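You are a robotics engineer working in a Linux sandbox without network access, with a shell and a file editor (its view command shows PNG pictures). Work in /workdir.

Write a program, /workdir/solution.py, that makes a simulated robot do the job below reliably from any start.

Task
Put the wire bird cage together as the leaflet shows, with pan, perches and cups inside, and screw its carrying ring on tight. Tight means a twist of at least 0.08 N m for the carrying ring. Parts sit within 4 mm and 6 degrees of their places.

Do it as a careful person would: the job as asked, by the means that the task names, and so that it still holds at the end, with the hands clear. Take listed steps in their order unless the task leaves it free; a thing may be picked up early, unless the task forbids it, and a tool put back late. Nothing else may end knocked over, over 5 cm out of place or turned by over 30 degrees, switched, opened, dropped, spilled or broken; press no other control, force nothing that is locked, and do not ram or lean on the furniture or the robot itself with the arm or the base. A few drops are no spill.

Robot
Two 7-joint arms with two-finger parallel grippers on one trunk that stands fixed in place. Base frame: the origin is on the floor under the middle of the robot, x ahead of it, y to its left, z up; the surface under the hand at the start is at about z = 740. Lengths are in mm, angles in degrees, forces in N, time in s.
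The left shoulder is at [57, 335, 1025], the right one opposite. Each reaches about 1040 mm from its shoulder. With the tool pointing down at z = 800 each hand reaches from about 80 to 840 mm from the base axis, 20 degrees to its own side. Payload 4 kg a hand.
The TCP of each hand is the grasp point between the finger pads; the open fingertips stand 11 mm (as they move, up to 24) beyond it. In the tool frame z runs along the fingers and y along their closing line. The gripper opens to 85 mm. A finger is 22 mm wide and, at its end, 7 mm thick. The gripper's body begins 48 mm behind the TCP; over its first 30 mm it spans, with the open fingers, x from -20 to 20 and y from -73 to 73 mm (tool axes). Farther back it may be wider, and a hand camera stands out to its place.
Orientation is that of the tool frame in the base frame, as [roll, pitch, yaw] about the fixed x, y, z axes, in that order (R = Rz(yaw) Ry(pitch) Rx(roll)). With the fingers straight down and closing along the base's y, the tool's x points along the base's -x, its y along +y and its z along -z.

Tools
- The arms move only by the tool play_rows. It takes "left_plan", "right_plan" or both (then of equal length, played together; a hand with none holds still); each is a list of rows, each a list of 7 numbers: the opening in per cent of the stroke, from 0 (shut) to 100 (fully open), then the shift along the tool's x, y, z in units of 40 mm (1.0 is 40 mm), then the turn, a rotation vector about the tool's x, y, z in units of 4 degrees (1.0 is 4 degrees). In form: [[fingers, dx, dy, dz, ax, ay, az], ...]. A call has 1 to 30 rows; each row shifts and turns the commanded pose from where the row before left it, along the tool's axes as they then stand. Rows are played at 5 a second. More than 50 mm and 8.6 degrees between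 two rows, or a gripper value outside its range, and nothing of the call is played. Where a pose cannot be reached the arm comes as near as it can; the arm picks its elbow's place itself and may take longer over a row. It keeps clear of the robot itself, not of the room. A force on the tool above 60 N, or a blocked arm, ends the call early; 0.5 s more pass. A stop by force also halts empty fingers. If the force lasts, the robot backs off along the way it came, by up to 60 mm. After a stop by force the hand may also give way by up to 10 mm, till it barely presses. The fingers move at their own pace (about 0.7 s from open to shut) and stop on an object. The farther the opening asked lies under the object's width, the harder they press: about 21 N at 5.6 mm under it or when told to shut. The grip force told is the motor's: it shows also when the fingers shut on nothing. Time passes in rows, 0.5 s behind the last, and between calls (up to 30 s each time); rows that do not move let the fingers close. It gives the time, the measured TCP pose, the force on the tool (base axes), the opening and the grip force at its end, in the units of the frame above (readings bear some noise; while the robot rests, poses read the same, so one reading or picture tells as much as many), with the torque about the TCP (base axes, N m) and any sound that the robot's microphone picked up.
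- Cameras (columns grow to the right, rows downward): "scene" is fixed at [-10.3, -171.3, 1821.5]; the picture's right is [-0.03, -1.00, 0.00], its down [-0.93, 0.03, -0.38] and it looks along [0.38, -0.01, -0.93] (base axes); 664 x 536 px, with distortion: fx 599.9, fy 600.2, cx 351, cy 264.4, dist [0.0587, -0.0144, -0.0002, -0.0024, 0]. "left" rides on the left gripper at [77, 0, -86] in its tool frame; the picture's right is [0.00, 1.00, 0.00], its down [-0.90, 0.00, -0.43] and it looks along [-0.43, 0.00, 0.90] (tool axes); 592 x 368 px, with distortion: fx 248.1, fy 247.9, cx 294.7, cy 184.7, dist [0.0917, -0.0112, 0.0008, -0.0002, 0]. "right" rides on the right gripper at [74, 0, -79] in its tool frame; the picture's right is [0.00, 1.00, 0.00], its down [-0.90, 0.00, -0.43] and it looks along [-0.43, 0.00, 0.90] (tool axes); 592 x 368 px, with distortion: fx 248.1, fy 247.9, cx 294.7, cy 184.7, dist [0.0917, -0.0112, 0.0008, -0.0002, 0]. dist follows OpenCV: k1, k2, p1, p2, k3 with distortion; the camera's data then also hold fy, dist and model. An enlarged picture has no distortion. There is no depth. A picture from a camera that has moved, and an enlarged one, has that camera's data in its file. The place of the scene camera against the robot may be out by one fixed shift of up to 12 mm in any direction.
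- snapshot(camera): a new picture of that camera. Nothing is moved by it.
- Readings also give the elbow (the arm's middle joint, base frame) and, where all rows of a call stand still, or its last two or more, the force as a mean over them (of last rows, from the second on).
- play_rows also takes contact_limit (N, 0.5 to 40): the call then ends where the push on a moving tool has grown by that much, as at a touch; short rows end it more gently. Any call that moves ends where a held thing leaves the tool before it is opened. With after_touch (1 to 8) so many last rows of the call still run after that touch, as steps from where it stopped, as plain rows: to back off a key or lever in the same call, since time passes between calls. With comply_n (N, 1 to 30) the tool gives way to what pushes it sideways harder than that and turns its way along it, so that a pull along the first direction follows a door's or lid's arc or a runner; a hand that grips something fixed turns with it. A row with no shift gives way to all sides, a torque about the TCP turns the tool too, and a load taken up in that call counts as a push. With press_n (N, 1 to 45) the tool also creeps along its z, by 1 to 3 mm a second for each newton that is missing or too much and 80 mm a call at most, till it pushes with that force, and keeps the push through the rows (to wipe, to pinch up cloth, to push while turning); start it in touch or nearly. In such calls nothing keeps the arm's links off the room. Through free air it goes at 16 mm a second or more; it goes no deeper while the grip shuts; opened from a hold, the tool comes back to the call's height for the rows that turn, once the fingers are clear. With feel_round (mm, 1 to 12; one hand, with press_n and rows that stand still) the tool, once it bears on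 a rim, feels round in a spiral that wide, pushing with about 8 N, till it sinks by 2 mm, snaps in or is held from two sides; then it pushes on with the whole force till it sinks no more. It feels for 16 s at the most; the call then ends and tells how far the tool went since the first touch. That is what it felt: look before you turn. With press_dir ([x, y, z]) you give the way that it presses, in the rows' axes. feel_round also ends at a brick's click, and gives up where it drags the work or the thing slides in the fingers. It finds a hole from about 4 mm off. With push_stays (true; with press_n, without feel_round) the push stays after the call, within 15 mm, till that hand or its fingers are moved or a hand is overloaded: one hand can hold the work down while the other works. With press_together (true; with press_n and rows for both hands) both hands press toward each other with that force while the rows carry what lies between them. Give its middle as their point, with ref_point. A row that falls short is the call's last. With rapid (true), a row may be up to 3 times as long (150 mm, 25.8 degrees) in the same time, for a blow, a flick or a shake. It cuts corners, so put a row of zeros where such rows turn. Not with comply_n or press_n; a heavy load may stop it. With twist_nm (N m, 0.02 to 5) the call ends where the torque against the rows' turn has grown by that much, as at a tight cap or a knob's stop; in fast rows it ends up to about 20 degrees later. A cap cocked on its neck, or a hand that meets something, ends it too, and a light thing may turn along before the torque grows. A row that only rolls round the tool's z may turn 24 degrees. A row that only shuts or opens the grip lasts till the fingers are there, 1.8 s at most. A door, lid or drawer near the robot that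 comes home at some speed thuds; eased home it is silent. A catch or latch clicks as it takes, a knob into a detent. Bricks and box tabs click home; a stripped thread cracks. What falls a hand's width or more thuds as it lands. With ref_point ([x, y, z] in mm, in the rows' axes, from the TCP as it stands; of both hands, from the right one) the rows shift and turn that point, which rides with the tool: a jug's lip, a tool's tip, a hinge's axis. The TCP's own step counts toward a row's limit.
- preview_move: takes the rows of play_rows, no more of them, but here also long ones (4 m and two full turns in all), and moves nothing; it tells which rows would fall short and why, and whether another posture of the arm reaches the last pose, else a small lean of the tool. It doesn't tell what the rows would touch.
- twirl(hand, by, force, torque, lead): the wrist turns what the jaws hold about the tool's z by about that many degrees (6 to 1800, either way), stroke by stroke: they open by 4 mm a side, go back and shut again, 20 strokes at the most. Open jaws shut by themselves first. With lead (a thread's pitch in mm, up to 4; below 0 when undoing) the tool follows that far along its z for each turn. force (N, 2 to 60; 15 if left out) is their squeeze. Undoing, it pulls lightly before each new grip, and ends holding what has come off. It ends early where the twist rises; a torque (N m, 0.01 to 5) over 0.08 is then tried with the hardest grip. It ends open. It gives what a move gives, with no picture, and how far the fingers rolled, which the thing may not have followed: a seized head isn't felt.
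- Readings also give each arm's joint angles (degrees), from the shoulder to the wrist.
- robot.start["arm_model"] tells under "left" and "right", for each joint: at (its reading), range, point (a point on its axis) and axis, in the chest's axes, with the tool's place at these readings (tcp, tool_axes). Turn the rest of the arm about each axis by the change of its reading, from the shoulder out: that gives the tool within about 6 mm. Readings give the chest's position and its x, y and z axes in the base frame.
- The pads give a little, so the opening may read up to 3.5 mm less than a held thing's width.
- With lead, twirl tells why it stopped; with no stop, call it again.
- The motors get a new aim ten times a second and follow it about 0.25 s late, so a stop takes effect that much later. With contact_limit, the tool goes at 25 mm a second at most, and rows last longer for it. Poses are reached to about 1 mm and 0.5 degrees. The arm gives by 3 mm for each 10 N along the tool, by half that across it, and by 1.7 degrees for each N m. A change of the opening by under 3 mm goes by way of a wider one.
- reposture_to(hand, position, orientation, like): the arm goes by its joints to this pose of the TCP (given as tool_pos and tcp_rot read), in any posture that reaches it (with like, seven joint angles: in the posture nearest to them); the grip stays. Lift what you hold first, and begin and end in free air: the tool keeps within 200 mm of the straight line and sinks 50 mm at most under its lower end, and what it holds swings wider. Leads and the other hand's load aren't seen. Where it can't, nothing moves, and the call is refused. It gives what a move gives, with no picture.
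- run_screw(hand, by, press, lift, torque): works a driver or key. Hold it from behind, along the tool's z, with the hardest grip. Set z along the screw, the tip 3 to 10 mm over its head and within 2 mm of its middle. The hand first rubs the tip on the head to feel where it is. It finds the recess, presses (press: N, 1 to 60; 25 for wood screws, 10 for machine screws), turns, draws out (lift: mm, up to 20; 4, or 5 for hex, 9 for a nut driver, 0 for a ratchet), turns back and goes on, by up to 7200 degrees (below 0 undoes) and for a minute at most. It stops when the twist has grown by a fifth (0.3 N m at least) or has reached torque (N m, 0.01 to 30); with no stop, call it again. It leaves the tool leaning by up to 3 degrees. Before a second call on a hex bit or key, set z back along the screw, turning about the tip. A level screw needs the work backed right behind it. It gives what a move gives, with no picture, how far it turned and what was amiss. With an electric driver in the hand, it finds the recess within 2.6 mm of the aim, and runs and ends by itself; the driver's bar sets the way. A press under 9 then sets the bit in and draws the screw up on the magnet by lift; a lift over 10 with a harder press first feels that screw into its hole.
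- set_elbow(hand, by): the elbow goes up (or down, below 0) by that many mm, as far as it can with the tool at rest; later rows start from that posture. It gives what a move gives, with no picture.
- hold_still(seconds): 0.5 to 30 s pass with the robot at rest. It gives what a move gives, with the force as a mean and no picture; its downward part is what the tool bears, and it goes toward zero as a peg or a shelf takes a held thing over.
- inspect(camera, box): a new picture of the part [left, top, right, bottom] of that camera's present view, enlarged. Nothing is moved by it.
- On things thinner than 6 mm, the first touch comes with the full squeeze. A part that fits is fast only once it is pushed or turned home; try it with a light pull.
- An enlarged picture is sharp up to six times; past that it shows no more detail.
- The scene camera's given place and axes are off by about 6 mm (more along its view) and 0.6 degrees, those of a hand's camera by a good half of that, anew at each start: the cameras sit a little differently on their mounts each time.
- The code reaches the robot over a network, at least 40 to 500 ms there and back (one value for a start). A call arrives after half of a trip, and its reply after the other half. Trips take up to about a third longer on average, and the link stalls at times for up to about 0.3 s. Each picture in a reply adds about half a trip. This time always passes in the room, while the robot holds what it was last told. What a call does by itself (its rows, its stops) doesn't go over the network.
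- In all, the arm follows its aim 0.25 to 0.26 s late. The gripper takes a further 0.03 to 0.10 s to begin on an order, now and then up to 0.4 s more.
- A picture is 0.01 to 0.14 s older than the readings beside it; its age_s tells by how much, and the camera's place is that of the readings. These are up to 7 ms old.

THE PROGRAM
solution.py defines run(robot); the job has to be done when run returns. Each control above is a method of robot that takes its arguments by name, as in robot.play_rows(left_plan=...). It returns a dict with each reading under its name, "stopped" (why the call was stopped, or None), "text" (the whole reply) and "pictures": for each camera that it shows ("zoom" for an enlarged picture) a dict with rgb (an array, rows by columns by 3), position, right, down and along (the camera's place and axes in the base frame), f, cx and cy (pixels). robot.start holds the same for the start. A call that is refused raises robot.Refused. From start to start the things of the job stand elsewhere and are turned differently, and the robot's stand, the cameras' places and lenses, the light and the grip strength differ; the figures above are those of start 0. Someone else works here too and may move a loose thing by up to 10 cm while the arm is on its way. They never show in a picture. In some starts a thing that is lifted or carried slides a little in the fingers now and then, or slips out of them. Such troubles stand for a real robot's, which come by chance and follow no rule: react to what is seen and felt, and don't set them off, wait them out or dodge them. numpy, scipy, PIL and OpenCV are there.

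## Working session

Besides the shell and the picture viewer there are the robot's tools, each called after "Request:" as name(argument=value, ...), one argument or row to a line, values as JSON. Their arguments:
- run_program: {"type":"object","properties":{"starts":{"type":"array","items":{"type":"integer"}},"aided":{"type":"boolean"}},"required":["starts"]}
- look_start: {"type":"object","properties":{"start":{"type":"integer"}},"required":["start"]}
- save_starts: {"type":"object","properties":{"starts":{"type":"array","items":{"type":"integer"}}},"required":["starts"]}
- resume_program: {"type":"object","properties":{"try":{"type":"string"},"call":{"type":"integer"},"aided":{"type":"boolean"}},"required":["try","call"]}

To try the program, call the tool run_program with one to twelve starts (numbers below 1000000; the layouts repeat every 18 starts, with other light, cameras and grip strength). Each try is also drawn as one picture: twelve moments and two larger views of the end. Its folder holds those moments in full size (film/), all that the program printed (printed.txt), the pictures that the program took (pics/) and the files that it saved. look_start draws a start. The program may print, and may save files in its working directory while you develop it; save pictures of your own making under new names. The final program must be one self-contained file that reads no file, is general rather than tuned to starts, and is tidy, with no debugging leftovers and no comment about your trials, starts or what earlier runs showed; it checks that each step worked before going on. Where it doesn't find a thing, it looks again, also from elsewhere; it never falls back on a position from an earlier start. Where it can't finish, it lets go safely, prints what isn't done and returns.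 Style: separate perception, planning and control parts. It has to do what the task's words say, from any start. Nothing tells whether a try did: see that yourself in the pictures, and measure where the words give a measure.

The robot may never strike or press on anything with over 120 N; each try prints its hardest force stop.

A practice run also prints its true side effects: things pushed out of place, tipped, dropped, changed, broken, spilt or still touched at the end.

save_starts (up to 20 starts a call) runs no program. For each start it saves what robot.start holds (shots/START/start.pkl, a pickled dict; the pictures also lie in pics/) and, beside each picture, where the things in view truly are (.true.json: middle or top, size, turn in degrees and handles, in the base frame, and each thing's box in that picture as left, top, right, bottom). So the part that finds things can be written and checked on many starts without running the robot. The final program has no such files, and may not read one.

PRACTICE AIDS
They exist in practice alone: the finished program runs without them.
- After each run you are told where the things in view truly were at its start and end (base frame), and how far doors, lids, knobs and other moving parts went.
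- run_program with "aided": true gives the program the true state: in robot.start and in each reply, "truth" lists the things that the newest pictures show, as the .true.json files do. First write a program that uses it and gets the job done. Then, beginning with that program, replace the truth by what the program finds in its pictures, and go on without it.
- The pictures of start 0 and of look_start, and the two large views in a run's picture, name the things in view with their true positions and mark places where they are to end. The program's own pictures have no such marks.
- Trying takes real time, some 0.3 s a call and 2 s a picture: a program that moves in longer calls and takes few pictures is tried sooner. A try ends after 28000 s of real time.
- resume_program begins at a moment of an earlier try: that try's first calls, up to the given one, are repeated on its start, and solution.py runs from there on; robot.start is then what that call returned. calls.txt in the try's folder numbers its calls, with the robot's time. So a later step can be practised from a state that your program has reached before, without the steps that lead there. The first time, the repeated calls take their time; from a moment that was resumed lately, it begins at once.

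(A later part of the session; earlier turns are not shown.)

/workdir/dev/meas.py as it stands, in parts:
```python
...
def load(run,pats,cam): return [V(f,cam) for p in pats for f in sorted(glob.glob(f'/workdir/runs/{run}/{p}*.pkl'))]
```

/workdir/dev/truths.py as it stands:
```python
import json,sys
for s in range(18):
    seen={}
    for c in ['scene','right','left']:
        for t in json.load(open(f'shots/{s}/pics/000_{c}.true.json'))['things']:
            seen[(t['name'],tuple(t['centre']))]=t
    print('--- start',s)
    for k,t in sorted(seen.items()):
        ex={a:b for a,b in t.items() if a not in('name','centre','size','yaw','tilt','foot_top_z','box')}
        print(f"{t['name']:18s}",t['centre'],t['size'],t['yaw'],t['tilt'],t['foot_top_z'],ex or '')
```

```bash
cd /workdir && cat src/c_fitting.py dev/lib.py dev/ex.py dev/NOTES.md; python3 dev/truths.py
```

```text
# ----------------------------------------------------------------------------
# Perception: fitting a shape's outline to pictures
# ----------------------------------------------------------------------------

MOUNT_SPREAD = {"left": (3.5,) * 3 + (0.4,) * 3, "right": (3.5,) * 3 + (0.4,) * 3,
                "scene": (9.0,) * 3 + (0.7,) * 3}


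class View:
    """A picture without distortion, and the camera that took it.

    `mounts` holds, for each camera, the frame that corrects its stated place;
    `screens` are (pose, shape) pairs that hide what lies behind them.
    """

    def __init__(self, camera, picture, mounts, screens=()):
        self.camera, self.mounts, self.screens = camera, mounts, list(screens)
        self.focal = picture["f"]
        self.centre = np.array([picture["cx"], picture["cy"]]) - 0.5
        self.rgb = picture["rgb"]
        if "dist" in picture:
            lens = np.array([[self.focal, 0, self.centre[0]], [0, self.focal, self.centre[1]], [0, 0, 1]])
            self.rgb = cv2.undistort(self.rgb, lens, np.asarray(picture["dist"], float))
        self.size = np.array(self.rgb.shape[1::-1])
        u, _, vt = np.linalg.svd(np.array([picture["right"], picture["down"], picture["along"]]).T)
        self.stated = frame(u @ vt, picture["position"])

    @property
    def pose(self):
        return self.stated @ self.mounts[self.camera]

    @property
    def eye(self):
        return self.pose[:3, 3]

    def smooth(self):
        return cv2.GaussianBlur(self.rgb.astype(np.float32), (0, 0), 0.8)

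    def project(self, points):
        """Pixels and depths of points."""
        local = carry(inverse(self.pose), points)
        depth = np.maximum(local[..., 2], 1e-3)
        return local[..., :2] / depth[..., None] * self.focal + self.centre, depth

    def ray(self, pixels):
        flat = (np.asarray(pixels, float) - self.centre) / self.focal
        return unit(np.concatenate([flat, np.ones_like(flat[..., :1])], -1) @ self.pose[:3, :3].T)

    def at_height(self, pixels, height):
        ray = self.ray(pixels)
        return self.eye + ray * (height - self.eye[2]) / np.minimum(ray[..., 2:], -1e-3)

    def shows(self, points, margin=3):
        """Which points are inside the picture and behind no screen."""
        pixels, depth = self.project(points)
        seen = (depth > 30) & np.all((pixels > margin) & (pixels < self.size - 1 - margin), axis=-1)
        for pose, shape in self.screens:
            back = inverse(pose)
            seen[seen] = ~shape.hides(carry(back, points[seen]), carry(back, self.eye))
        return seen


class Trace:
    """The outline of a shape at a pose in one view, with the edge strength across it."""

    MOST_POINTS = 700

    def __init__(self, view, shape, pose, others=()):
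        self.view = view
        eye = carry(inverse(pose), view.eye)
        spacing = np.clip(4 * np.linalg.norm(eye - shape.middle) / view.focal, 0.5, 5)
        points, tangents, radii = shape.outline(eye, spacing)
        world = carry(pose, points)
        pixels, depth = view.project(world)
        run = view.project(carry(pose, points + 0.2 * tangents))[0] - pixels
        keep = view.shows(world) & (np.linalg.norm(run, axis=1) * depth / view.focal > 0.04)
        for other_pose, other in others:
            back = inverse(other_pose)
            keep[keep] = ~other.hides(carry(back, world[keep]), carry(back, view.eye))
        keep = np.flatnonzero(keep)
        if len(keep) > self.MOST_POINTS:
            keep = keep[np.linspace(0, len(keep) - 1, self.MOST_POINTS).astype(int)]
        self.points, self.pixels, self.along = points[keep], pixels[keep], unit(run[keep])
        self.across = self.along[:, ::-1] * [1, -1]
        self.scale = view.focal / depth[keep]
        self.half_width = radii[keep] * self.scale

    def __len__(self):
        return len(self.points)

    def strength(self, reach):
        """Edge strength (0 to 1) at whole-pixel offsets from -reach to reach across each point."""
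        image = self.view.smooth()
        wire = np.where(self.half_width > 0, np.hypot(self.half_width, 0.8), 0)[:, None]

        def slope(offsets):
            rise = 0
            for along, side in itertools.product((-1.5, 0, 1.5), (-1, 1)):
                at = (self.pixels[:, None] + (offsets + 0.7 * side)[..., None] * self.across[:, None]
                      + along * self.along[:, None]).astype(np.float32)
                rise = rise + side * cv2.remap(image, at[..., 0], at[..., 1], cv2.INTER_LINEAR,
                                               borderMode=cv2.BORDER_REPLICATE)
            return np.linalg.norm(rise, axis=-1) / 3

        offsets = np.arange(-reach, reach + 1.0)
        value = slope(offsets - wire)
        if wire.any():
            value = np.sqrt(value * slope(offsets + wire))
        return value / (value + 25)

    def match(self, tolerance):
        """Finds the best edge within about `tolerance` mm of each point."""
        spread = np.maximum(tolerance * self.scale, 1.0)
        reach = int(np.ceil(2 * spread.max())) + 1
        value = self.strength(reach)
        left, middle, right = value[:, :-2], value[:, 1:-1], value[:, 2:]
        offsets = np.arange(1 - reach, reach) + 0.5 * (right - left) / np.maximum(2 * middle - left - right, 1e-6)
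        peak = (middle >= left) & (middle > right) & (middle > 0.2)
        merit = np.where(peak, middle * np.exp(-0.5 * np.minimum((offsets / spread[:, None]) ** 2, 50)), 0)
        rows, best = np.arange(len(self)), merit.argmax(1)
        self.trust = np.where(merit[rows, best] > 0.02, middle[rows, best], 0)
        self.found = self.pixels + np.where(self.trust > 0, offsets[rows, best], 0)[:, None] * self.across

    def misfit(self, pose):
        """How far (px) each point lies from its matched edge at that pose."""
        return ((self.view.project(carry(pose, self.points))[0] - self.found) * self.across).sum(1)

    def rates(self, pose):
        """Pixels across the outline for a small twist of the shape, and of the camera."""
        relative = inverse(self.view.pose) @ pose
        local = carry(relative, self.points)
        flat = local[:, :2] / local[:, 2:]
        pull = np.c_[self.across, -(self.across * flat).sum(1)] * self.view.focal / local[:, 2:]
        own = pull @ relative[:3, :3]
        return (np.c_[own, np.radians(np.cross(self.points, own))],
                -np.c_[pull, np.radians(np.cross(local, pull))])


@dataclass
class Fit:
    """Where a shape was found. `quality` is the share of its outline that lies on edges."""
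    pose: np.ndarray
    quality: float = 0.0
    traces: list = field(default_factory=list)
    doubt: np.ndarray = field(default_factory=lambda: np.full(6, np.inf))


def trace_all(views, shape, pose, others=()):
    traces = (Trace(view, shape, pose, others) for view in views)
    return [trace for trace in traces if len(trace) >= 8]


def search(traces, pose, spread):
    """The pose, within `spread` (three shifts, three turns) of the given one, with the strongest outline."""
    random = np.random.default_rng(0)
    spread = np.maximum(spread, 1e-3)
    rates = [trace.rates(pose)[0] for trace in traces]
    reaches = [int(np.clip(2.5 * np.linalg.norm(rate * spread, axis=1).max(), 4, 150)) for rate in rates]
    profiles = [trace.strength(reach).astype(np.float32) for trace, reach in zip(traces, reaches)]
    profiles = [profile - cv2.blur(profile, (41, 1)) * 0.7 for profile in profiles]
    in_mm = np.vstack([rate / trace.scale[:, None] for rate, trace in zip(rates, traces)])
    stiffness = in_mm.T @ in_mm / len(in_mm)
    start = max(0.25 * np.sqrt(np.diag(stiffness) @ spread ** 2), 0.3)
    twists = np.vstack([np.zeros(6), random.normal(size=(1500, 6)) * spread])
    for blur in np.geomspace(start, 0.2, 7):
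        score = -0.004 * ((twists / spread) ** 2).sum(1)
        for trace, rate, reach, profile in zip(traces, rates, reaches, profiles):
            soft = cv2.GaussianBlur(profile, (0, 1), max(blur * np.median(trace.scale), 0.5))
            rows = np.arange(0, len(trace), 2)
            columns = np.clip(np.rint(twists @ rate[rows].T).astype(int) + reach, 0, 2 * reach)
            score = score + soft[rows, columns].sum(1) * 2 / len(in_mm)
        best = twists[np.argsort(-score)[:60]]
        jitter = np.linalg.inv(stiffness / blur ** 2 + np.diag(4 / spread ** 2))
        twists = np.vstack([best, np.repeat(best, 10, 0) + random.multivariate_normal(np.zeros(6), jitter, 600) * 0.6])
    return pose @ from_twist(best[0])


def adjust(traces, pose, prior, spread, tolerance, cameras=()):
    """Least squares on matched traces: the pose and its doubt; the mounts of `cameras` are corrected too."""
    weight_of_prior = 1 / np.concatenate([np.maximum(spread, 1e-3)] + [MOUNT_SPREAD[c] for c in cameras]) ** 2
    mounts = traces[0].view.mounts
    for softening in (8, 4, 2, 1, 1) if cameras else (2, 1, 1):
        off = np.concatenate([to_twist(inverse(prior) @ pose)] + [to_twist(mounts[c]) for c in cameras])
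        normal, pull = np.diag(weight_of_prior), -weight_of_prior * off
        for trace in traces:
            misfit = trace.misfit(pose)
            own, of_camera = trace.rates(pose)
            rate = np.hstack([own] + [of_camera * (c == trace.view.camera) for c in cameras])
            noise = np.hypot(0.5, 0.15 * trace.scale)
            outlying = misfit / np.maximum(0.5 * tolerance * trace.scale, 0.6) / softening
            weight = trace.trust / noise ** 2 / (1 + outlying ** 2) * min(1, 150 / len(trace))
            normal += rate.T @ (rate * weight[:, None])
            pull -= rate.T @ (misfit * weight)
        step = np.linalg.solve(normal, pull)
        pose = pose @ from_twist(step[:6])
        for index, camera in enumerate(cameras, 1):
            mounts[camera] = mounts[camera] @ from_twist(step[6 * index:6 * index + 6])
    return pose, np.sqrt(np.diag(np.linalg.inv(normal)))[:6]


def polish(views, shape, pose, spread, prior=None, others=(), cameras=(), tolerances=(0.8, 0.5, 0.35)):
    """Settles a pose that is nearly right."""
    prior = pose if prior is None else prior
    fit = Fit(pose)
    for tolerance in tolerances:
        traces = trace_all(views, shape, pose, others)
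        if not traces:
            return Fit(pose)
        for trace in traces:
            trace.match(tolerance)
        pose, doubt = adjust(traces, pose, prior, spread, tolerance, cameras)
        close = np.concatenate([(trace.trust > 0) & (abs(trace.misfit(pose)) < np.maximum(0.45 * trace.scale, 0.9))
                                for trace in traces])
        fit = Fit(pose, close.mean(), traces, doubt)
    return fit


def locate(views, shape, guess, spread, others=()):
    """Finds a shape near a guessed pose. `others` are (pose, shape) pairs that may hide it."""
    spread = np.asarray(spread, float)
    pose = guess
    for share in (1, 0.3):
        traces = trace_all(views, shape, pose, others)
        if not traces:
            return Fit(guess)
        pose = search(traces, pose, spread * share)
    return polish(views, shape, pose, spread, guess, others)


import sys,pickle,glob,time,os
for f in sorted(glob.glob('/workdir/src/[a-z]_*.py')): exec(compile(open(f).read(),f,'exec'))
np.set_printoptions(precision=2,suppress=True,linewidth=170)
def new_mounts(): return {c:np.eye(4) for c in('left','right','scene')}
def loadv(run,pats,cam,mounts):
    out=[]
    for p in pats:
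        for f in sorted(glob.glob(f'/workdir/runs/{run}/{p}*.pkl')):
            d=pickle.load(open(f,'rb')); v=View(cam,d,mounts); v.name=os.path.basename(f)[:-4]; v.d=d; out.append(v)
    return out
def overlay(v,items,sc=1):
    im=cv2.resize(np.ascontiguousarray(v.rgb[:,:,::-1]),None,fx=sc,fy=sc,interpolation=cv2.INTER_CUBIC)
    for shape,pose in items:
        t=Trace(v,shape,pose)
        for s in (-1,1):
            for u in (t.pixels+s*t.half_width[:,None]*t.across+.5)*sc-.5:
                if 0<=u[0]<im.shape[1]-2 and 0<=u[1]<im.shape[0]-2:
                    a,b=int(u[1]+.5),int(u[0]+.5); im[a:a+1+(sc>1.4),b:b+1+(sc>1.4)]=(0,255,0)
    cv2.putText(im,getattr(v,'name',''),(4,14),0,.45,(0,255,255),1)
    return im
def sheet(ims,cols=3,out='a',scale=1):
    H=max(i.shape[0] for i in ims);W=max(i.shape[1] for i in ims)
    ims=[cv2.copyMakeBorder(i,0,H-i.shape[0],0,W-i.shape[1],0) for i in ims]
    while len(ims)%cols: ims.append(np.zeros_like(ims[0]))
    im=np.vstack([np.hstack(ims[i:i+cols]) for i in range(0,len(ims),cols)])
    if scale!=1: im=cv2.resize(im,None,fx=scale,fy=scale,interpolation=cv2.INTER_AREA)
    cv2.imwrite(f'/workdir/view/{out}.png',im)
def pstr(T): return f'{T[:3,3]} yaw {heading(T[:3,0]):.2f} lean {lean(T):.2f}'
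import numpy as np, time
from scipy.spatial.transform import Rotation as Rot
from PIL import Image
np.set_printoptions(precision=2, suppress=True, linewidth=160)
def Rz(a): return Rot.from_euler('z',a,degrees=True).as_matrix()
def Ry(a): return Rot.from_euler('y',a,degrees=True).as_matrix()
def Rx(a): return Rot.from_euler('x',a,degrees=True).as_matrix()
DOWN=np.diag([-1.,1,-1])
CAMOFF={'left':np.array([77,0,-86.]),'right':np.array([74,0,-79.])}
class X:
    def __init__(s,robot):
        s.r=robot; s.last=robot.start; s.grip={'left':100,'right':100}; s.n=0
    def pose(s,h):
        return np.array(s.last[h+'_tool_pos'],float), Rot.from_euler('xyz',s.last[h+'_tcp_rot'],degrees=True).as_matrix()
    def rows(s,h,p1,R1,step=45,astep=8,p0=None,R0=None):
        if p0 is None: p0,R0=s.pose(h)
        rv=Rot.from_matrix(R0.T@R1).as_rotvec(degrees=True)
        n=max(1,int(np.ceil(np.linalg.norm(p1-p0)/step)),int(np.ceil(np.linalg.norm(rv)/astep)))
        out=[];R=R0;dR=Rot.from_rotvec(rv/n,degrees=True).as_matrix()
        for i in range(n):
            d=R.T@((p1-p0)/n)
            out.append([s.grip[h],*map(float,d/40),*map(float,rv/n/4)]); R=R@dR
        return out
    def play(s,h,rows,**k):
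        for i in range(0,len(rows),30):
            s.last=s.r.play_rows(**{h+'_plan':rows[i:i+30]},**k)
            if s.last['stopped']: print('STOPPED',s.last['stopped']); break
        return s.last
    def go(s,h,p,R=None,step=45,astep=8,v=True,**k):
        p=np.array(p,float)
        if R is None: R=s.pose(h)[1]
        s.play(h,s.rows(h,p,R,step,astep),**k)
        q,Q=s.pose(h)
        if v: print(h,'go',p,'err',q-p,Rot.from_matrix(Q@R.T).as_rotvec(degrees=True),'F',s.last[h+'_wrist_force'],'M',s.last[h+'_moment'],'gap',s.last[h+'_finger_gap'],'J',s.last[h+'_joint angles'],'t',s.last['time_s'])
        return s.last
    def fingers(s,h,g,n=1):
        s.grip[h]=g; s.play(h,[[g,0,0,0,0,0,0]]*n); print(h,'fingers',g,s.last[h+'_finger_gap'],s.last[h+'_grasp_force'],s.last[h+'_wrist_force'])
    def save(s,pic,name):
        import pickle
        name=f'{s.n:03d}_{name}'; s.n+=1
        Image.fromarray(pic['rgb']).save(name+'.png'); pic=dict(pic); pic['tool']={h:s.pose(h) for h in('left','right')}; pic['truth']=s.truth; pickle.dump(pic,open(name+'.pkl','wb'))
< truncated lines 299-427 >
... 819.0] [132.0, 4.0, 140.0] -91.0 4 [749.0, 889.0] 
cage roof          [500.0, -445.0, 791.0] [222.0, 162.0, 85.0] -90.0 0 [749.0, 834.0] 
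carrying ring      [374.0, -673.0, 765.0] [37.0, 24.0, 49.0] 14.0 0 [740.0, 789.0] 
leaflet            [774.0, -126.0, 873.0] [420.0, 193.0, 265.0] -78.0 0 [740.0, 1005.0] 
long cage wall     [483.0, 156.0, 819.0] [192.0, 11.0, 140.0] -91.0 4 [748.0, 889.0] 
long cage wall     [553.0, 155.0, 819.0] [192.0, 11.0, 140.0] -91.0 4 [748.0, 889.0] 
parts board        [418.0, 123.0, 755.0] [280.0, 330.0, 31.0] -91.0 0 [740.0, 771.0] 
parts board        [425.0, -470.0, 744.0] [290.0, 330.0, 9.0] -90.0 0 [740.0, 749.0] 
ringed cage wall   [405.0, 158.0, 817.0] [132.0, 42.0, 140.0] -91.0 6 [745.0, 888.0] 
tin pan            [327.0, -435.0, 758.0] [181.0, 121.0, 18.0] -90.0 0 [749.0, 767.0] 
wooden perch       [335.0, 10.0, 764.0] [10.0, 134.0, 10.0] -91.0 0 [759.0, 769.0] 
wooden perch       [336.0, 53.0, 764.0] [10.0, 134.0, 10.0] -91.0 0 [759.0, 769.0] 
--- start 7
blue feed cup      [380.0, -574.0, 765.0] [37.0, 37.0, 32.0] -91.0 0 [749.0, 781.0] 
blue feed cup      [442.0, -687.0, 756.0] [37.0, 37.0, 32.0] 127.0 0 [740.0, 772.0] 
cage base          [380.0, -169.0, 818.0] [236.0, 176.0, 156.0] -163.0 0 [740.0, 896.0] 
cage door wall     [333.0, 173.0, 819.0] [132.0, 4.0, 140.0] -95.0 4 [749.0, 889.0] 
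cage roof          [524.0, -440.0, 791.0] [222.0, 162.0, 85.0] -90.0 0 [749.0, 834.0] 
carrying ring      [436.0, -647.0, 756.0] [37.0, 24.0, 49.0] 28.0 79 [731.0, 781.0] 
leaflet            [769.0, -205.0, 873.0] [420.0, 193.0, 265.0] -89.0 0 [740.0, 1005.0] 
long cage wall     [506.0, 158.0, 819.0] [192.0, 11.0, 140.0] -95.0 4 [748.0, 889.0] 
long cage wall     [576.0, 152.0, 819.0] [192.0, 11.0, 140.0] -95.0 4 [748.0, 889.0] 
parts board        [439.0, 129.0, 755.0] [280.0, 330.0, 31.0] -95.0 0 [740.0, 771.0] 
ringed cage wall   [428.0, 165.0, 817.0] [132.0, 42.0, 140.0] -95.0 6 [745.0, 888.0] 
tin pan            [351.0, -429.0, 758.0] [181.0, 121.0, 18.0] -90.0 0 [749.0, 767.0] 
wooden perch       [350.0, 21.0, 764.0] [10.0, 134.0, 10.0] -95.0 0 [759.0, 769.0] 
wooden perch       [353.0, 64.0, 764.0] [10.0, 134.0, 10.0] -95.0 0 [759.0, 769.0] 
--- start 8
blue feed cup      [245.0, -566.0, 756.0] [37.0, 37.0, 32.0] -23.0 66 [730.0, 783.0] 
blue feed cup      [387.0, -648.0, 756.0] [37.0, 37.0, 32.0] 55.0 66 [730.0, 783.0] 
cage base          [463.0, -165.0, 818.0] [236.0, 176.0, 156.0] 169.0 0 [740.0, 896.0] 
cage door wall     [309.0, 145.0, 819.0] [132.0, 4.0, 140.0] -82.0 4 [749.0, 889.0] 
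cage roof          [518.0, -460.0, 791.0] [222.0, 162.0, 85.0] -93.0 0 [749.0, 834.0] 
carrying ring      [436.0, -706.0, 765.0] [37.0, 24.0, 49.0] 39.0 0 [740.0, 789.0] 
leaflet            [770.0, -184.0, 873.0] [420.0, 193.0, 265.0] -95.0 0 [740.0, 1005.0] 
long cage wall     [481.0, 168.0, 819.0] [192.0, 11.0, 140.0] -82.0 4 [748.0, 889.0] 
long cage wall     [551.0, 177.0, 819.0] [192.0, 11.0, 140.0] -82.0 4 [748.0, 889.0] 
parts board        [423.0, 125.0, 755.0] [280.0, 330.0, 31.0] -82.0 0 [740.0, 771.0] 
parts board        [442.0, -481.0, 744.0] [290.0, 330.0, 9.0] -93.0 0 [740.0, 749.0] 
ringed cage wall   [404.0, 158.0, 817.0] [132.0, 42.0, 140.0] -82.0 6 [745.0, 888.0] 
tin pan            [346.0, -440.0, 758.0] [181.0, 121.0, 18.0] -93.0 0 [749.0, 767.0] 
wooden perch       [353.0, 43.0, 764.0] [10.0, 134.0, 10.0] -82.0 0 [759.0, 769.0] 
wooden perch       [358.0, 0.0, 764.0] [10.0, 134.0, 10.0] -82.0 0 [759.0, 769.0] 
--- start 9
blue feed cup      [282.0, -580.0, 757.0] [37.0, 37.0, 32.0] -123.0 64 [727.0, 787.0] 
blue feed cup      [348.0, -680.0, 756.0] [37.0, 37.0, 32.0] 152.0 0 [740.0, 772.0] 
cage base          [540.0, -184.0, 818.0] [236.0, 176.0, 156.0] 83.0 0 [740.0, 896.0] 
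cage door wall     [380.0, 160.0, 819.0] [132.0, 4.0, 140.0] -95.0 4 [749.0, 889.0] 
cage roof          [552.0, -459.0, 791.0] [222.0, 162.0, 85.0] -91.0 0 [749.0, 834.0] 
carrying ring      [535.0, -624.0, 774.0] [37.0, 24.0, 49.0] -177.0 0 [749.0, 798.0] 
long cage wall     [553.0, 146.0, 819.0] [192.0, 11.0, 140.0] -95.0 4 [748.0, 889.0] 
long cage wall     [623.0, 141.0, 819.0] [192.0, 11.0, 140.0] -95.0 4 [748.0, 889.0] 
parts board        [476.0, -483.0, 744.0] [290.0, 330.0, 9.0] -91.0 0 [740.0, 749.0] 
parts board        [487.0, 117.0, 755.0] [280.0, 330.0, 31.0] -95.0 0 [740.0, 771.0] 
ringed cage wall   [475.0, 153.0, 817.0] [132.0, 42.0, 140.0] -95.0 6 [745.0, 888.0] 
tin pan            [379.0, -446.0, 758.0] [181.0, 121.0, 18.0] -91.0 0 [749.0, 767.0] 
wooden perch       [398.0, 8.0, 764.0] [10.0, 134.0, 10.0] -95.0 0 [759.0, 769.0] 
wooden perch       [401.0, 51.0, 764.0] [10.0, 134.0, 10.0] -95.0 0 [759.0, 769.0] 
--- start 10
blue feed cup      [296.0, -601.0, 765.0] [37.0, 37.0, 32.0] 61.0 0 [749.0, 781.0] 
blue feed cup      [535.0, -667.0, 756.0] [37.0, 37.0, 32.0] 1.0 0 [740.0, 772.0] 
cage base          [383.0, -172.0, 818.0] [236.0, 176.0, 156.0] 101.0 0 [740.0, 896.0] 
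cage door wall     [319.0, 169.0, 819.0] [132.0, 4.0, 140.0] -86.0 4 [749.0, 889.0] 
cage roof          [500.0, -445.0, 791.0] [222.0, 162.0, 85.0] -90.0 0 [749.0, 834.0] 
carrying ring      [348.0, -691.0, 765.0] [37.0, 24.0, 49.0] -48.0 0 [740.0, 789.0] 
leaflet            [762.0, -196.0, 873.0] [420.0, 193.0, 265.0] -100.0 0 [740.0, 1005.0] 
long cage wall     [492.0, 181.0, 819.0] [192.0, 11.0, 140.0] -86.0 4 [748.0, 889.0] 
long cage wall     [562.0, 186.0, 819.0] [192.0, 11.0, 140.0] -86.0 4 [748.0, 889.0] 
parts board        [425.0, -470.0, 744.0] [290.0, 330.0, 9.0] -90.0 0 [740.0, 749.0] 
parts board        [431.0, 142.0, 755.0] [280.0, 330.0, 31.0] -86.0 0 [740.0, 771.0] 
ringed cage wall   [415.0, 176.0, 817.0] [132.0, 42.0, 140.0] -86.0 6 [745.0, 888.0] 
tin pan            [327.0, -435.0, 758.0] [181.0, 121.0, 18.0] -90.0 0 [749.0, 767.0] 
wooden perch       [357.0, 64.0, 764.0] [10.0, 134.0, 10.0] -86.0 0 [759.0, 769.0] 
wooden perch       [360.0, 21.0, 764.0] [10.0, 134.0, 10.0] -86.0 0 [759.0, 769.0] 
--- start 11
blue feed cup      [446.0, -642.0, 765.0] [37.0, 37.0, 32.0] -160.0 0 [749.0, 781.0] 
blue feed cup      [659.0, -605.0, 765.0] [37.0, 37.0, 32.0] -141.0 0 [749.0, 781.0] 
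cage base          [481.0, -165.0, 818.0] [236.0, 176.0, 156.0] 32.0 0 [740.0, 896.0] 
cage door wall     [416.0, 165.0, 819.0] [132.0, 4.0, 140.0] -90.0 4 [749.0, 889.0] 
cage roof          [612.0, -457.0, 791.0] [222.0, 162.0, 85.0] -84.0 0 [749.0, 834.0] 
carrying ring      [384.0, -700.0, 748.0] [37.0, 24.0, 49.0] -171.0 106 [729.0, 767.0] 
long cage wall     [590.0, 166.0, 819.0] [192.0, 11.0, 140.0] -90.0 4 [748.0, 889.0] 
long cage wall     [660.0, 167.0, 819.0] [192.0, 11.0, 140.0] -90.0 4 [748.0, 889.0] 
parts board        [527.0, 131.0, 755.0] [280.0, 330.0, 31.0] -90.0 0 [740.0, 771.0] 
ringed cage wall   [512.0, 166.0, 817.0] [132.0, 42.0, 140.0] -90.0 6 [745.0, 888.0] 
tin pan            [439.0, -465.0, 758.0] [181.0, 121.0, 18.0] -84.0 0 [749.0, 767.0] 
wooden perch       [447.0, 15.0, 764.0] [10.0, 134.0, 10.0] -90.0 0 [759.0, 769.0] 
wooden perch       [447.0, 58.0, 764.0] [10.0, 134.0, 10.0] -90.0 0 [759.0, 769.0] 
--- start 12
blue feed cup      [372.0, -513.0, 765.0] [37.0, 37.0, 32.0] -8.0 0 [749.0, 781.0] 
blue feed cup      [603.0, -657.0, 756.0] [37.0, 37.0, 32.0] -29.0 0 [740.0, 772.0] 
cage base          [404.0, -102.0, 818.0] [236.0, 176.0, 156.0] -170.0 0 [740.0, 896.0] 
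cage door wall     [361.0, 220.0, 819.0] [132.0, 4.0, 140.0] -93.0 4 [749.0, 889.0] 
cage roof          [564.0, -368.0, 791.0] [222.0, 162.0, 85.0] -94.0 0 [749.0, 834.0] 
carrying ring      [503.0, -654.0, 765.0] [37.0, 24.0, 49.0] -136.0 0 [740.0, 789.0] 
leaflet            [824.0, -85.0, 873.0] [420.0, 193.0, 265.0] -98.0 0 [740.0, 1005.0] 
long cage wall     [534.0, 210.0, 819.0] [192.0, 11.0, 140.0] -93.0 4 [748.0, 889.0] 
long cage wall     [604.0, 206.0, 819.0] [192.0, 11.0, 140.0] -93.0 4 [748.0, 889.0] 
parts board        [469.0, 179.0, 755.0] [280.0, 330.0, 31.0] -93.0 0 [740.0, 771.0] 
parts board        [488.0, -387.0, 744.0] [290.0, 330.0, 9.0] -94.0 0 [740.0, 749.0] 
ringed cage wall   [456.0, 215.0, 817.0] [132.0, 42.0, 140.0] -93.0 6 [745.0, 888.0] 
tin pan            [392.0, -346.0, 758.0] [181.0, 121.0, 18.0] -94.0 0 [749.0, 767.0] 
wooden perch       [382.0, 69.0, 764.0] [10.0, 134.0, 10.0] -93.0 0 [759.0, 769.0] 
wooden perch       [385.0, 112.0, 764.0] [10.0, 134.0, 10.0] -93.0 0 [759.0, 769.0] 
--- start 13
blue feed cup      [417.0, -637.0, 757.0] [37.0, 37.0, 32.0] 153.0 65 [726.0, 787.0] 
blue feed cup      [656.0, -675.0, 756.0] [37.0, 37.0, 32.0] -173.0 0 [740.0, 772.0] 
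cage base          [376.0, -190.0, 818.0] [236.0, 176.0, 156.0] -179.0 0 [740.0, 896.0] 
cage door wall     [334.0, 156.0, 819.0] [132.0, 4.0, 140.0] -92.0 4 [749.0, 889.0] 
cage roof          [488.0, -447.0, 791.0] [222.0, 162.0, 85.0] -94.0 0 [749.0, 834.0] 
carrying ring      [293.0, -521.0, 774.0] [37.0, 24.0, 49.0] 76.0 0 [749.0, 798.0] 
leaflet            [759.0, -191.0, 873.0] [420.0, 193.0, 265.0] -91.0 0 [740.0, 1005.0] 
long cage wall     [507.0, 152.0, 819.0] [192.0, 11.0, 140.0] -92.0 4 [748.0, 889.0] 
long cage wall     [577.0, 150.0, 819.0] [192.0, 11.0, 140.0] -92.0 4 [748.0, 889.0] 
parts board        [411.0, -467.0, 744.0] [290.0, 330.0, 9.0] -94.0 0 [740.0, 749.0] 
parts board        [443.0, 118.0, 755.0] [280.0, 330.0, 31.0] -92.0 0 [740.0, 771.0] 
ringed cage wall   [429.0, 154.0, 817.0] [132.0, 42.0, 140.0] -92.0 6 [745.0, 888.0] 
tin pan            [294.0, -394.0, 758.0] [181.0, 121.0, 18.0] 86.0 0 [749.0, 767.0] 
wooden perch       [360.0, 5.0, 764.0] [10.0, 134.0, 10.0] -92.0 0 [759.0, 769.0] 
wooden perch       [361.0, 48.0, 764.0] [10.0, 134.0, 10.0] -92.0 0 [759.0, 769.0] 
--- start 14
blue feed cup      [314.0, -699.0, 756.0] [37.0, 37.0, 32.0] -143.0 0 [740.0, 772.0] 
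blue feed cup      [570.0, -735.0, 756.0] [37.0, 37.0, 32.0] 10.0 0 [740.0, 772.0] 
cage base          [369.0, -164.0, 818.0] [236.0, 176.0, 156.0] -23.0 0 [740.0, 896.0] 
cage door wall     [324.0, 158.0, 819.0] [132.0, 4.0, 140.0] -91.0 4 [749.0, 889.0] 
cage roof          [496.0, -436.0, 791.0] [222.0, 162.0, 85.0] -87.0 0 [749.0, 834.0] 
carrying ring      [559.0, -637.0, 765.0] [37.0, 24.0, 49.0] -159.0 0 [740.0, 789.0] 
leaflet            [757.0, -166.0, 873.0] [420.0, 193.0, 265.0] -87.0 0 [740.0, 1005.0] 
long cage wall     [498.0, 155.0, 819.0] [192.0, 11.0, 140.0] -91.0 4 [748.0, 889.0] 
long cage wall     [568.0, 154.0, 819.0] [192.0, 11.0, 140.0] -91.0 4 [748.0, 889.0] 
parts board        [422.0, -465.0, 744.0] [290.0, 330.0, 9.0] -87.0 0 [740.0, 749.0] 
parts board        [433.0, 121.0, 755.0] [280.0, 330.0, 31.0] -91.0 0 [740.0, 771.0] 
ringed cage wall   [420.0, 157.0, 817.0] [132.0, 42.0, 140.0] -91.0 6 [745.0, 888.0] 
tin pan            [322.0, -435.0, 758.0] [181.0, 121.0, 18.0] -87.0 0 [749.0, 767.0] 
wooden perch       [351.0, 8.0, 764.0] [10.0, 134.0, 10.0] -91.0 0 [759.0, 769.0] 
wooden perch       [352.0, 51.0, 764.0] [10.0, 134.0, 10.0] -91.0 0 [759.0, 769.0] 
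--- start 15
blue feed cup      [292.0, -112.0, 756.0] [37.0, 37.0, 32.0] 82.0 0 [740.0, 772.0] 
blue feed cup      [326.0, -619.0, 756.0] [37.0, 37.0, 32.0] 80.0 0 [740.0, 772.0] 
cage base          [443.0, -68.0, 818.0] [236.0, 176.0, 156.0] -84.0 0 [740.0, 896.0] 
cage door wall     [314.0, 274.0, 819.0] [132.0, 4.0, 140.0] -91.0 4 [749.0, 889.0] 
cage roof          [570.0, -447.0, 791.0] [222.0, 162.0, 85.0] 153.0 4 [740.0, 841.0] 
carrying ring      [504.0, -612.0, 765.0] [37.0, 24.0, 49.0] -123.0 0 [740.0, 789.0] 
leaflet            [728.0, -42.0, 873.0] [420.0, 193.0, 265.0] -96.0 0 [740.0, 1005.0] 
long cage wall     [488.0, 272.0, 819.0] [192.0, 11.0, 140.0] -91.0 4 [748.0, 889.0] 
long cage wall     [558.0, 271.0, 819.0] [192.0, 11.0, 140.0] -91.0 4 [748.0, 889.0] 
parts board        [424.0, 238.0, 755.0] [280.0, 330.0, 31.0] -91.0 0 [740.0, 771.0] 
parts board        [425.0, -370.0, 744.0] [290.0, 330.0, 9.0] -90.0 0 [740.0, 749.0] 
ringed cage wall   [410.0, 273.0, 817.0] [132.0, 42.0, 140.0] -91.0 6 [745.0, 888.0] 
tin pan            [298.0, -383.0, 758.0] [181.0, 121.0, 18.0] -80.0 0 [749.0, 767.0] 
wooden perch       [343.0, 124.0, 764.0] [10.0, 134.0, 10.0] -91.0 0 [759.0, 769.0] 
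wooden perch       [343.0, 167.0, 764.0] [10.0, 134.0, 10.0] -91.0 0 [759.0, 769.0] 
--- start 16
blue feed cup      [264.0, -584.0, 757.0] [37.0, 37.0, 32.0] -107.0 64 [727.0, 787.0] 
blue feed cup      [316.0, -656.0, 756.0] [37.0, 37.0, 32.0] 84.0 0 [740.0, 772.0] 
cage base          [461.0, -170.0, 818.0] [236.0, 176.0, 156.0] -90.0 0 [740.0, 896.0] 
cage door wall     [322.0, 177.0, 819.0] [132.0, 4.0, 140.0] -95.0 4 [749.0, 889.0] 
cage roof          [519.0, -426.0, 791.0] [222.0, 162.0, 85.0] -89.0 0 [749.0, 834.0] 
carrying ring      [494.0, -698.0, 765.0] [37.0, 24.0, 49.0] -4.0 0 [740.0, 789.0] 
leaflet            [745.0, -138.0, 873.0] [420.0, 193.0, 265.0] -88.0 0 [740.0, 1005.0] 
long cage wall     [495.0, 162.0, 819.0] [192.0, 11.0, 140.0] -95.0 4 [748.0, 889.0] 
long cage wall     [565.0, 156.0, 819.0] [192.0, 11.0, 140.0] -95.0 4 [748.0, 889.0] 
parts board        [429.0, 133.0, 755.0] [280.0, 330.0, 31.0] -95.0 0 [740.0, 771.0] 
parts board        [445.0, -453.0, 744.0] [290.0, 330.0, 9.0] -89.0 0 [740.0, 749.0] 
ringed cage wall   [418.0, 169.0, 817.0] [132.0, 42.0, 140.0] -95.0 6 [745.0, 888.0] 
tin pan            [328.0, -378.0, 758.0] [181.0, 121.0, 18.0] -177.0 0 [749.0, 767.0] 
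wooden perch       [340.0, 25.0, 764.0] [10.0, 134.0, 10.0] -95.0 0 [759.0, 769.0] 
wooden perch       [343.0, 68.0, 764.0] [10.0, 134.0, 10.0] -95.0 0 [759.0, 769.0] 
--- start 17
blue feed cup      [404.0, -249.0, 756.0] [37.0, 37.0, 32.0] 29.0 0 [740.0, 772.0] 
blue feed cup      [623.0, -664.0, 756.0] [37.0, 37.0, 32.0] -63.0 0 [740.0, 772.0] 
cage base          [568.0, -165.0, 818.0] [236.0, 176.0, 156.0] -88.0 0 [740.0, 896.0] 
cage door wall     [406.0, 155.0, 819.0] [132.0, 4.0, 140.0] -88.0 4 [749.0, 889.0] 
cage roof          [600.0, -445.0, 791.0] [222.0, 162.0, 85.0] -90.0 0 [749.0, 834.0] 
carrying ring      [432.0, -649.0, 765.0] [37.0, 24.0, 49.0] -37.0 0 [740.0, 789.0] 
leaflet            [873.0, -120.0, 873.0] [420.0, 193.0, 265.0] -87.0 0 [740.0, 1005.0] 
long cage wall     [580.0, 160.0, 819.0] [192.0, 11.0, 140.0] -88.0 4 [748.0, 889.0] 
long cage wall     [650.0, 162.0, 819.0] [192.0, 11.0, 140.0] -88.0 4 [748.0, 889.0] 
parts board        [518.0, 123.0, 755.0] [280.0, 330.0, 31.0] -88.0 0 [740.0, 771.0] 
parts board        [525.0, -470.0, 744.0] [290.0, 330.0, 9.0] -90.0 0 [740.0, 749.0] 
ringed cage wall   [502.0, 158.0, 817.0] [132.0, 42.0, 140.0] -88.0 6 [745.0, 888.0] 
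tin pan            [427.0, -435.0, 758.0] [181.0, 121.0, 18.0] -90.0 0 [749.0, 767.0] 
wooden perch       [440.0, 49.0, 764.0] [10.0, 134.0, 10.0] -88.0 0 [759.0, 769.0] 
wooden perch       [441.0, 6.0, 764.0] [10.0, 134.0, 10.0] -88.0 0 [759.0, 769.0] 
```

```bash
cd /workdir && sed -n 38,80p dev/ex.py; cat dev/m7.py; cat dev/m4.py
```

```text
    def save(s,pic,name):
        import pickle
        name=f'{s.n:03d}_{name}'; s.n+=1
        Image.fromarray(pic['rgb']).save(name+'.png'); pic=dict(pic); pic['tool']={h:s.pose(h) for h in('left','right')}; pic['truth']=s.truth; pickle.dump(pic,open(name+'.pkl','wb'))
    def snap(s,c,name):
        r=s.r.snapshot(camera=c); s.truth=r.get('truth'); p=r['pictures'][c]; s.save(p,name); return p
    def zoom(s,c,box,name):
        r=s.r.inspect(camera=c,box=[int(round(b)) for b in box]); s.truth=r.get('truth'); p=r['pictures']['zoom']; s.save(p,name); return p
    def campose(s,h,target,dist,yaw,elev):
        "tool pose so that camera looks at target; yaw = horizontal look direction, elev = degrees below horizontal"
        R=Rz(yaw)@Ry(-(90-25.5-elev))@DOWN
        along=R@np.array([-0.43,0,0.903])
        return np.array(target)-dist*along-R@CAMOFF[h],R
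    def zoom_at(s,c,pic,P,z,name):
        d=np.array(P)-pic['position']; u=pic['cx']+pic['f']*d@pic['right']/(d@pic['along']); v=pic['cy']+pic['f']*d@pic['down']/(d@pic['along'])
        H,W=pic['rgb'].shape[:2]; w,h=W/z/2,H/z/2
        u=np.clip(u,w,W-w); v=np.clip(v,h,H-h)
        return s.zoom(c,[u-w,v-h,u+w,v+h],name)
def thing(robot,name,i=0):
    return [t for t in robot.start['truth'] if t['name']==name][i]
def repost(x,h,p,R,like=None):
    try:
        k={} if like is None else {'like':like}
        x.last=x.r.reposture_to(hand=h,position=list(map(float,p)),orientation=list(map(float,Rot.from_matrix(R).as_euler('xyz',degrees=True))),**k)
        q,Q=x.pose(h); print(h,'repost',np.array(p),'err',q-p,'J',x.last[h+'_joint angles'],x.last['stopped'],x.last['time_s']); return True
    except x.r.Refused as e: print('refused',e); return False
from m5 import *
par=meas.mounts()|{'off':-.5}|{f'{c}{i}':v for c in('left','right') for i,v in enumerate(to_twist(M[c]))}
def boxtop(b): (x0,y0,z0),(x1,y1,z1)=b; return loop([(x0,y0,z1),(x1,y0,z1),(x1,y1,z1),(x0,y1,z1)])
def rack(p):
    bx=[box((p['x0'],p['x1']),(p[f's{i}']+s*p['g'],p[f's{i}']+s*p['w']),(9,31)) for i in range(4) for s in(-1,1)]
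    L=[l for b in bx for l in boxtop(b)]+rectangle(140,165,p['bz'])
    L+=[(x,p['py']-66,p['pz'],x,p['py']+66,p['pz'],5) for x in(p['p0'],p['p1'])]
    return np.array(L),bx,level(p['x'],p['y'],p['z'],p['yaw'])
vs=meas.load('005_start16',['039','041','043','045','047','049'],'left')+meas.load('007_start16',['041','043','046','055'],'left')
p=par|dict(x0=-90,x1=20,s0=-115,s1=-40,s2=55,s3=125,g=2.3,w=10.3,bz=9,py=-80,pz=24,p0=72,p1=115,x=429.8,y=132.3,z=740.7,yaw=-94.6)
p=meas.solve([(rack,vs)],p,['x','y','yaw','z','s0','s1','s2','s3','x0','x1'],rngs=(3,2,1.5,1))
p=meas.solve([(rack,vs)],p,['x','y','yaw','z','s0','s1','s2','s3','x0','x1','g','w','pz','p0','p1','bz'],rngs=(1.5,1,.7,.7))
def roof(p):
    L=rectangle(p['L'],p['W'],p['t'])+rectangle(p['L']-p['fw'],p['W']-p['fw'],p['t'])+rectangle(p['L'],p['W'],0)
    L+=circle(p['hr'],shift(z=p['hz']))+circle(p['cr'],shift(z=p['cz']))+[(0,0,p['hz']+1,0,0,83,p['sr'])]+rectangle(p['wx'],p['wy'],p['wz'])
    L=np.array(L); L[-4:,6]=.9
    return L,[box((-111,111),(-81,-66),(0,p['t'])),box((-111,111),(81,66),(0,p['t'])),box((-111,-96),(-81,81),(0,p['t'])),box((111,96),(-81,81),(0,p['t'])),box((-10,10),(-10,10),(50,p['hz']))],level(p['x'],p['y'],749.1,p['yaw'])
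vr=meas.load('005_start16',['013','014','015','017','018','019'],'right')
q=par|dict(L=111,W=81,t=10,fw=16,hr=13,hz=75,cr=17,cz=56,sr=3,wx=78,wy=54,wz=40,x=519,y=-426,yaw=-89)
q=meas.solve([(roof,vr)],q,['x','y','yaw','t','fw','hr','hz','cr','cz'],rngs=(4,3,2,1.5,1))
q=meas.solve([(roof,vr)],q,['x','y','yaw','t','fw','hr','hz','cr','cz','L','W','wx','wy','wz'],rngs=(3,2,1.5,1,.7))
ims=[meas.draw(v,*roof(q),to_twist(M['right']),-.5) for v in vr[1:]]+[meas.draw(vs[2],*rack(p),to_twist(M['left']),-.5)]
sheet(ims,3,'a')
ims=[]
for pat,T in(('030',level(316,-656,740,-60-90)),('025',level(494,-698,740,-170)),('023',level(494,-698,740,-110))):
    v=loadv('005_start16',[pat],'right',M)[0]; ims.append(rect(v,T,(-25,25),(-12,54),9))
v=loadv('005_start16',['028'],'right',M)[0]; ims.append(rect(v,shift(264,-584,757)@turn(X,-90),(-30,30),(-33,33),9))
sheet(ims,4,'b')
from lib import *
M=new_mounts(); M['left']=from_twist(np.array([2.37,0.14,-4.86,0.02,-0.12,-0.18])); M['right']=from_twist(np.array([-0.09,-3.47,-1.95,-0.21,-0.11,-0.05]))
def fr(w): return Shape(loop([(-w,0,1.5),(w,0,1.5),(w,0,138.5),(-w,0,138.5)],1.5))
def rect(v,T,xr,zr,s=4,y=0):
    xs=np.arange(xr[0],xr[1],1/s); zs=np.arange(zr[1],zr[0],-1/s); P=np.stack(np.broadcast_arrays(xs[None],y,zs[:,None]),-1)
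    uv,_=v.project(carry(T,P)); im=cv2.remap(np.ascontiguousarray(v.rgb[:,:,::-1]),uv[...,0].astype('f4'),uv[...,1].astype('f4'),cv2.INTER_CUBIC)
    for x in range(int(np.ceil(xr[0]/10))*10,int(xr[1]),10): u=int((x-xr[0])*s); cv2.line(im,(u,0),(u,8),(0,255,0)); cv2.putText(im,str(x),(u-8,20),0,.33,(0,255,0))
    for z in range(int(np.ceil(zr[0]/10))*10,int(zr[1]),10): u=int((zr[1]-z)*s); cv2.line(im,(0,u),(8,u),(0,255,0)); cv2.putText(im,str(z),(10,u+3),0,.33,(0,255,0))
    return im
if __name__=='__main__':
  ims=[]; out={}
  for name,pats,w,c,tl,off in(('door',['041'],64.5,(322,177,819),4,0),('ringed',['043','046','044','047'],64.5,(418,169,817),-6,19.5),('long',['052','055','056','053'],94.5,(565,156,819),-4,4)):
    vs=loadv('007_start16',pats,'left',M)
    g=level(*c,-95)@turn(X,tl)@shift(0,-off,-70)@shift(.8,1.2,.7)
    f=locate(vs,fr(w),g,(2,2,1,1.5,.3,1)); print(name,pstr(f.pose),f.quality); out[name]=f.pose
    ims.append(rect(vs[0] if name!='long' else vs[1],f.pose,(-w-8,w+8),(-8,148)))
  cv2.imwrite('../view/a.png',np.hstack(ims)); pickle.dump(out,open('walls16.pkl','wb'))
```

View /workdir/start0/pics/000_scene.png

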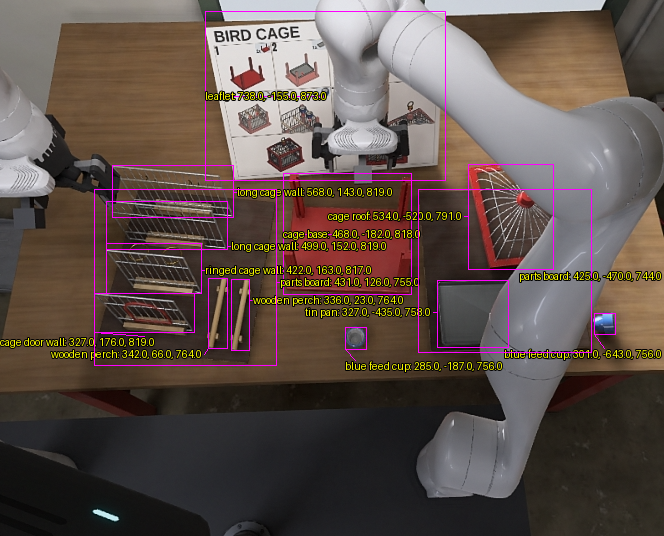

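```bash
cd /workdir && cat > dev/layouts.py <<'E'
import json,glob
for s in range(18):
    seen={}
    for f in glob.glob(f'/workdir/shots/{s}/**/*.true.json',recursive=True):
        d=json.load(open(f))
        things=d if isinstance(d,list) else d.get('things',d)
        for t in things: seen[(t['name'],tuple(t['centre']))]=t
    ts=sorted(seen.values(),key=lambda t:t['name'])
    short={'blue feed cup':'cup','cage base':'BASE','cage roof':'roof','carrying ring':'ring','tin pan':'pan','parts board':'brd','leaflet':'leaf'}
    print(s,' '.join(f"{short[t['name']]}({t['centre'][0]:.0f},{t['centre'][1]:.0f},{t['yaw']:.0f}{'' if not t.get('tilt') else ' t%d'%t['tilt']})" for t in ts if t['name'] in short))
E
cat dev/truths.py; python3 dev/layouts.py; ls view runs/005_start16 | head -100
```

```text
import json,sys
for s in range(18):
    seen={}
    for c in ['scene','right','left']:
        for t in json.load(open(f'shots/{s}/pics/000_{c}.true.json'))['things']:
            seen[(t['name'],tuple(t['centre']))]=t
    print('--- start',s)
    for k,t in sorted(seen.items()):
        ex={a:b for a,b in t.items() if a not in('name','centre','size','yaw','tilt','foot_top_z','box')}
        print(f"{t['name']:18s}",t['centre'],t['size'],t['yaw'],t['tilt'],t['foot_top_z'],ex or '')
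0 cup(301,-643,-180 t66) cup(285,-187,-51) BASE(468,-182,-94) roof(534,-520,-175) leaf(738,-155,-87) brd(431,126,-98) brd(425,-470,-90) pan(327,-435,-90)
1 cup(342,-618,-104) cup(365,-529,-165) BASE(532,-153,-174) roof(550,-395,-90) ring(651,-609,167) leaf(795,-148,-89) brd(467,186,-95) brd(475,-420,-90) pan(377,-385,-90)
2 cup(292,-159,20) cup(391,-616,124) BASE(449,-84,-91) roof(575,-454,76 t3) ring(306,-546,23) leaf(764,-27,-90) brd(445,257,-88) pan(342,-364,-85)
3 cup(298,-640,13) cup(380,-673,34) BASE(395,-168,-164) roof(567,-619,61 t3) ring(226,-453,-89) leaf(754,-180,-95) brd(430,139,-89) brd(447,-509,-93) pan(351,-469,-93)
4 cup(289,-601,91 t65) cup(601,-697,-79) BASE(543,-194,-175) roof(632,-503,169) ring(388,-723,158) leaf(817,-132,-91) brd(472,102,-99) brd(475,-470,-90) pan(330,-371,91)
5 cup(518,-616,-161) cup(699,-592,70) BASE(579,-27,179) roof(592,-376,-86) ring(545,-548,-105) leaf(823,-43,-87) brd(520,241,-87) brd(519,-406,-86) pan(419,-378,-86)
6 cup(528,-719,165) cup(339,-567,-153) BASE(349,-173,-105) roof(500,-445,-90) ring(374,-673,14) leaf(774,-126,-78) brd(418,123,-91) brd(425,-470,-90) pan(327,-435,-90)
7 cup(380,-574,-91) cup(442,-687,127) BASE(380,-169,-163) roof(524,-440,-90) ring(436,-647,28 t79) leaf(769,-205,-89) brd(439,129,-95) pan(351,-429,-90)
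8 cup(245,-566,-23 t66) cup(387,-648,55 t66) BASE(463,-165,169) roof(518,-460,-93) ring(436,-706,39) leaf(770,-184,-95) brd(423,125,-82) brd(442,-481,-93) pan(346,-440,-93)
9 cup(282,-580,-123 t64) cup(348,-680,152) BASE(540,-184,83) roof(552,-459,-91) ring(535,-624,-177) brd(487,117,-95) brd(476,-483,-91) pan(379,-446,-91)
10 cup(535,-667,1) cup(296,-601,61) BASE(383,-172,101) roof(500,-445,-90) ring(348,-691,-48) leaf(762,-196,-100) brd(431,142,-86) brd(425,-470,-90) pan(327,-435,-90)
11 cup(659,-605,-141) cup(446,-642,-160) BASE(481,-165,32) roof(612,-457,-84) ring(384,-700,-171 t106) brd(527,131,-90) pan(439,-465,-84)
12 cup(372,-513,-8) cup(603,-657,-29) BASE(404,-102,-170) roof(564,-368,-94) ring(503,-654,-136) leaf(824,-85,-98) brd(469,179,-93) brd(488,-387,-94) pan(392,-346,-94)
13 cup(417,-637,153 t65) cup(656,-675,-173) BASE(376,-190,-179) roof(488,-447,-94) ring(293,-521,76) leaf(759,-191,-91) brd(443,118,-92) brd(411,-467,-94) pan(294,-394,86)
14 cup(314,-699,-143) cup(570,-735,10) BASE(369,-164,-23) roof(496,-436,-87) ring(559,-637,-159) leaf(757,-166,-87) brd(433,121,-91) brd(422,-465,-87) pan(322,-435,-87)
15 cup(326,-619,80) cup(292,-112,82) BASE(443,-68,-84) roof(570,-447,153 t4) ring(504,-612,-123) leaf(728,-42,-96) brd(424,238,-91) brd(425,-370,-90) pan(298,-383,-80)
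16 cup(264,-584,-107 t64) cup(316,-656,84) BASE(461,-170,-90) roof(519,-426,-89) ring(494,-698,-4) leaf(745,-138,-88) brd(429,133,-95) brd(445,-453,-89) pan(328,-378,-177)
17 cup(623,-664,-63) cup(404,-249,29) BASE(568,-165,-88) roof(600,-445,-90) ring(432,-649,-37) leaf(873,-120,-87) brd(518,123,-88) brd(525,-470,-90) pan(427,-435,-90)
runs/005_start16:
000_basetop.pkl
000_basetop.png
001_basetop_z0.pkl
001_basetop_z0.png
002_basetop_z1.pkl
002_basetop_z1.png
003_basetop_z2.pkl
003_basetop_z2.png
004_basetop_z3.pkl
004_basetop_z3.png
005_basetop_z4.pkl
005_basetop_z4.png
006_post.pkl
006_post.png
007_post_z0.pkl
007_post_z0.png
008_baseobl.pkl
008_baseobl.png
009_baseobl_z0.pkl
009_baseobl_z0.png
010_baseobl_z1.pkl
010_baseobl_z1.png
011_baseobl_z2.pkl
011_baseobl_z2.png
012_rooftop.pkl
012_rooftop.png
013_rooftop_z0.pkl
013_rooftop_z0.png
014_rooftop_z1.pkl
014_rooftop_z1.png
015_rooftop_z2.pkl
015_rooftop_z2.png
016_roofside.pkl
016_roofside.png
017_roofside_z0.pkl
017_roofside_z0.png
018_roofside_z1.pkl
018_roofside_z1.png
019_roofside_z2.pkl
019_roofside_z2.png
020_ringtop.pkl
020_ringtop.png
021_ringtop_z0.pkl
021_ringtop_z0.png
022_ringside.pkl
022_ringside.png
023_ringside_z0.pkl
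023_ringside_z0.png
024_ringside2.pkl
024_ringside2.png
025_ringside2_z0.pkl
025_ringside2_z0.png
026_cuptop.pkl
026_cuptop.png
027_cuptop_z0.pkl
027_cuptop_z0.png
028_cuptop_z1.pkl
028_cuptop_z1.png
029_cupside.pkl
029_cupside.png
030_cupside_z0.pkl
030_cupside_z0.png
031_cupside_z1.pkl
031_cupside_z1.png
032_pantop.pkl
032_pantop.png
033_pantop_z0.pkl
033_pantop_z0.png
034_pantop_z1.pkl
034_pantop_z1.png
035_panside.pkl
035_panside.png
036_panside_z0.pkl
036_panside_z0.png
037_panside_z1.pkl
037_panside_z1.png
038_racktop.pkl
038_racktop.png
039_racktop_z0.pkl
039_racktop_z0.png
040_door.pkl
040_door.png
041_door_z0.pkl
041_door_z0.png
042_ringedtop.pkl
042_ringedtop.png
043_ringedtop_z0.pkl
043_ringedtop_z0.png
044_longtop.pkl
044_longtop.png
045_longtop_z0.pkl
045_longtop_z0.png
046_perchtop.pkl
046_perchtop.png
047_perchtop_z0.pkl
047_perchtop_z0.png
048_rackside.pkl
048_rackside.png
049_rackside_z0.pkl
```

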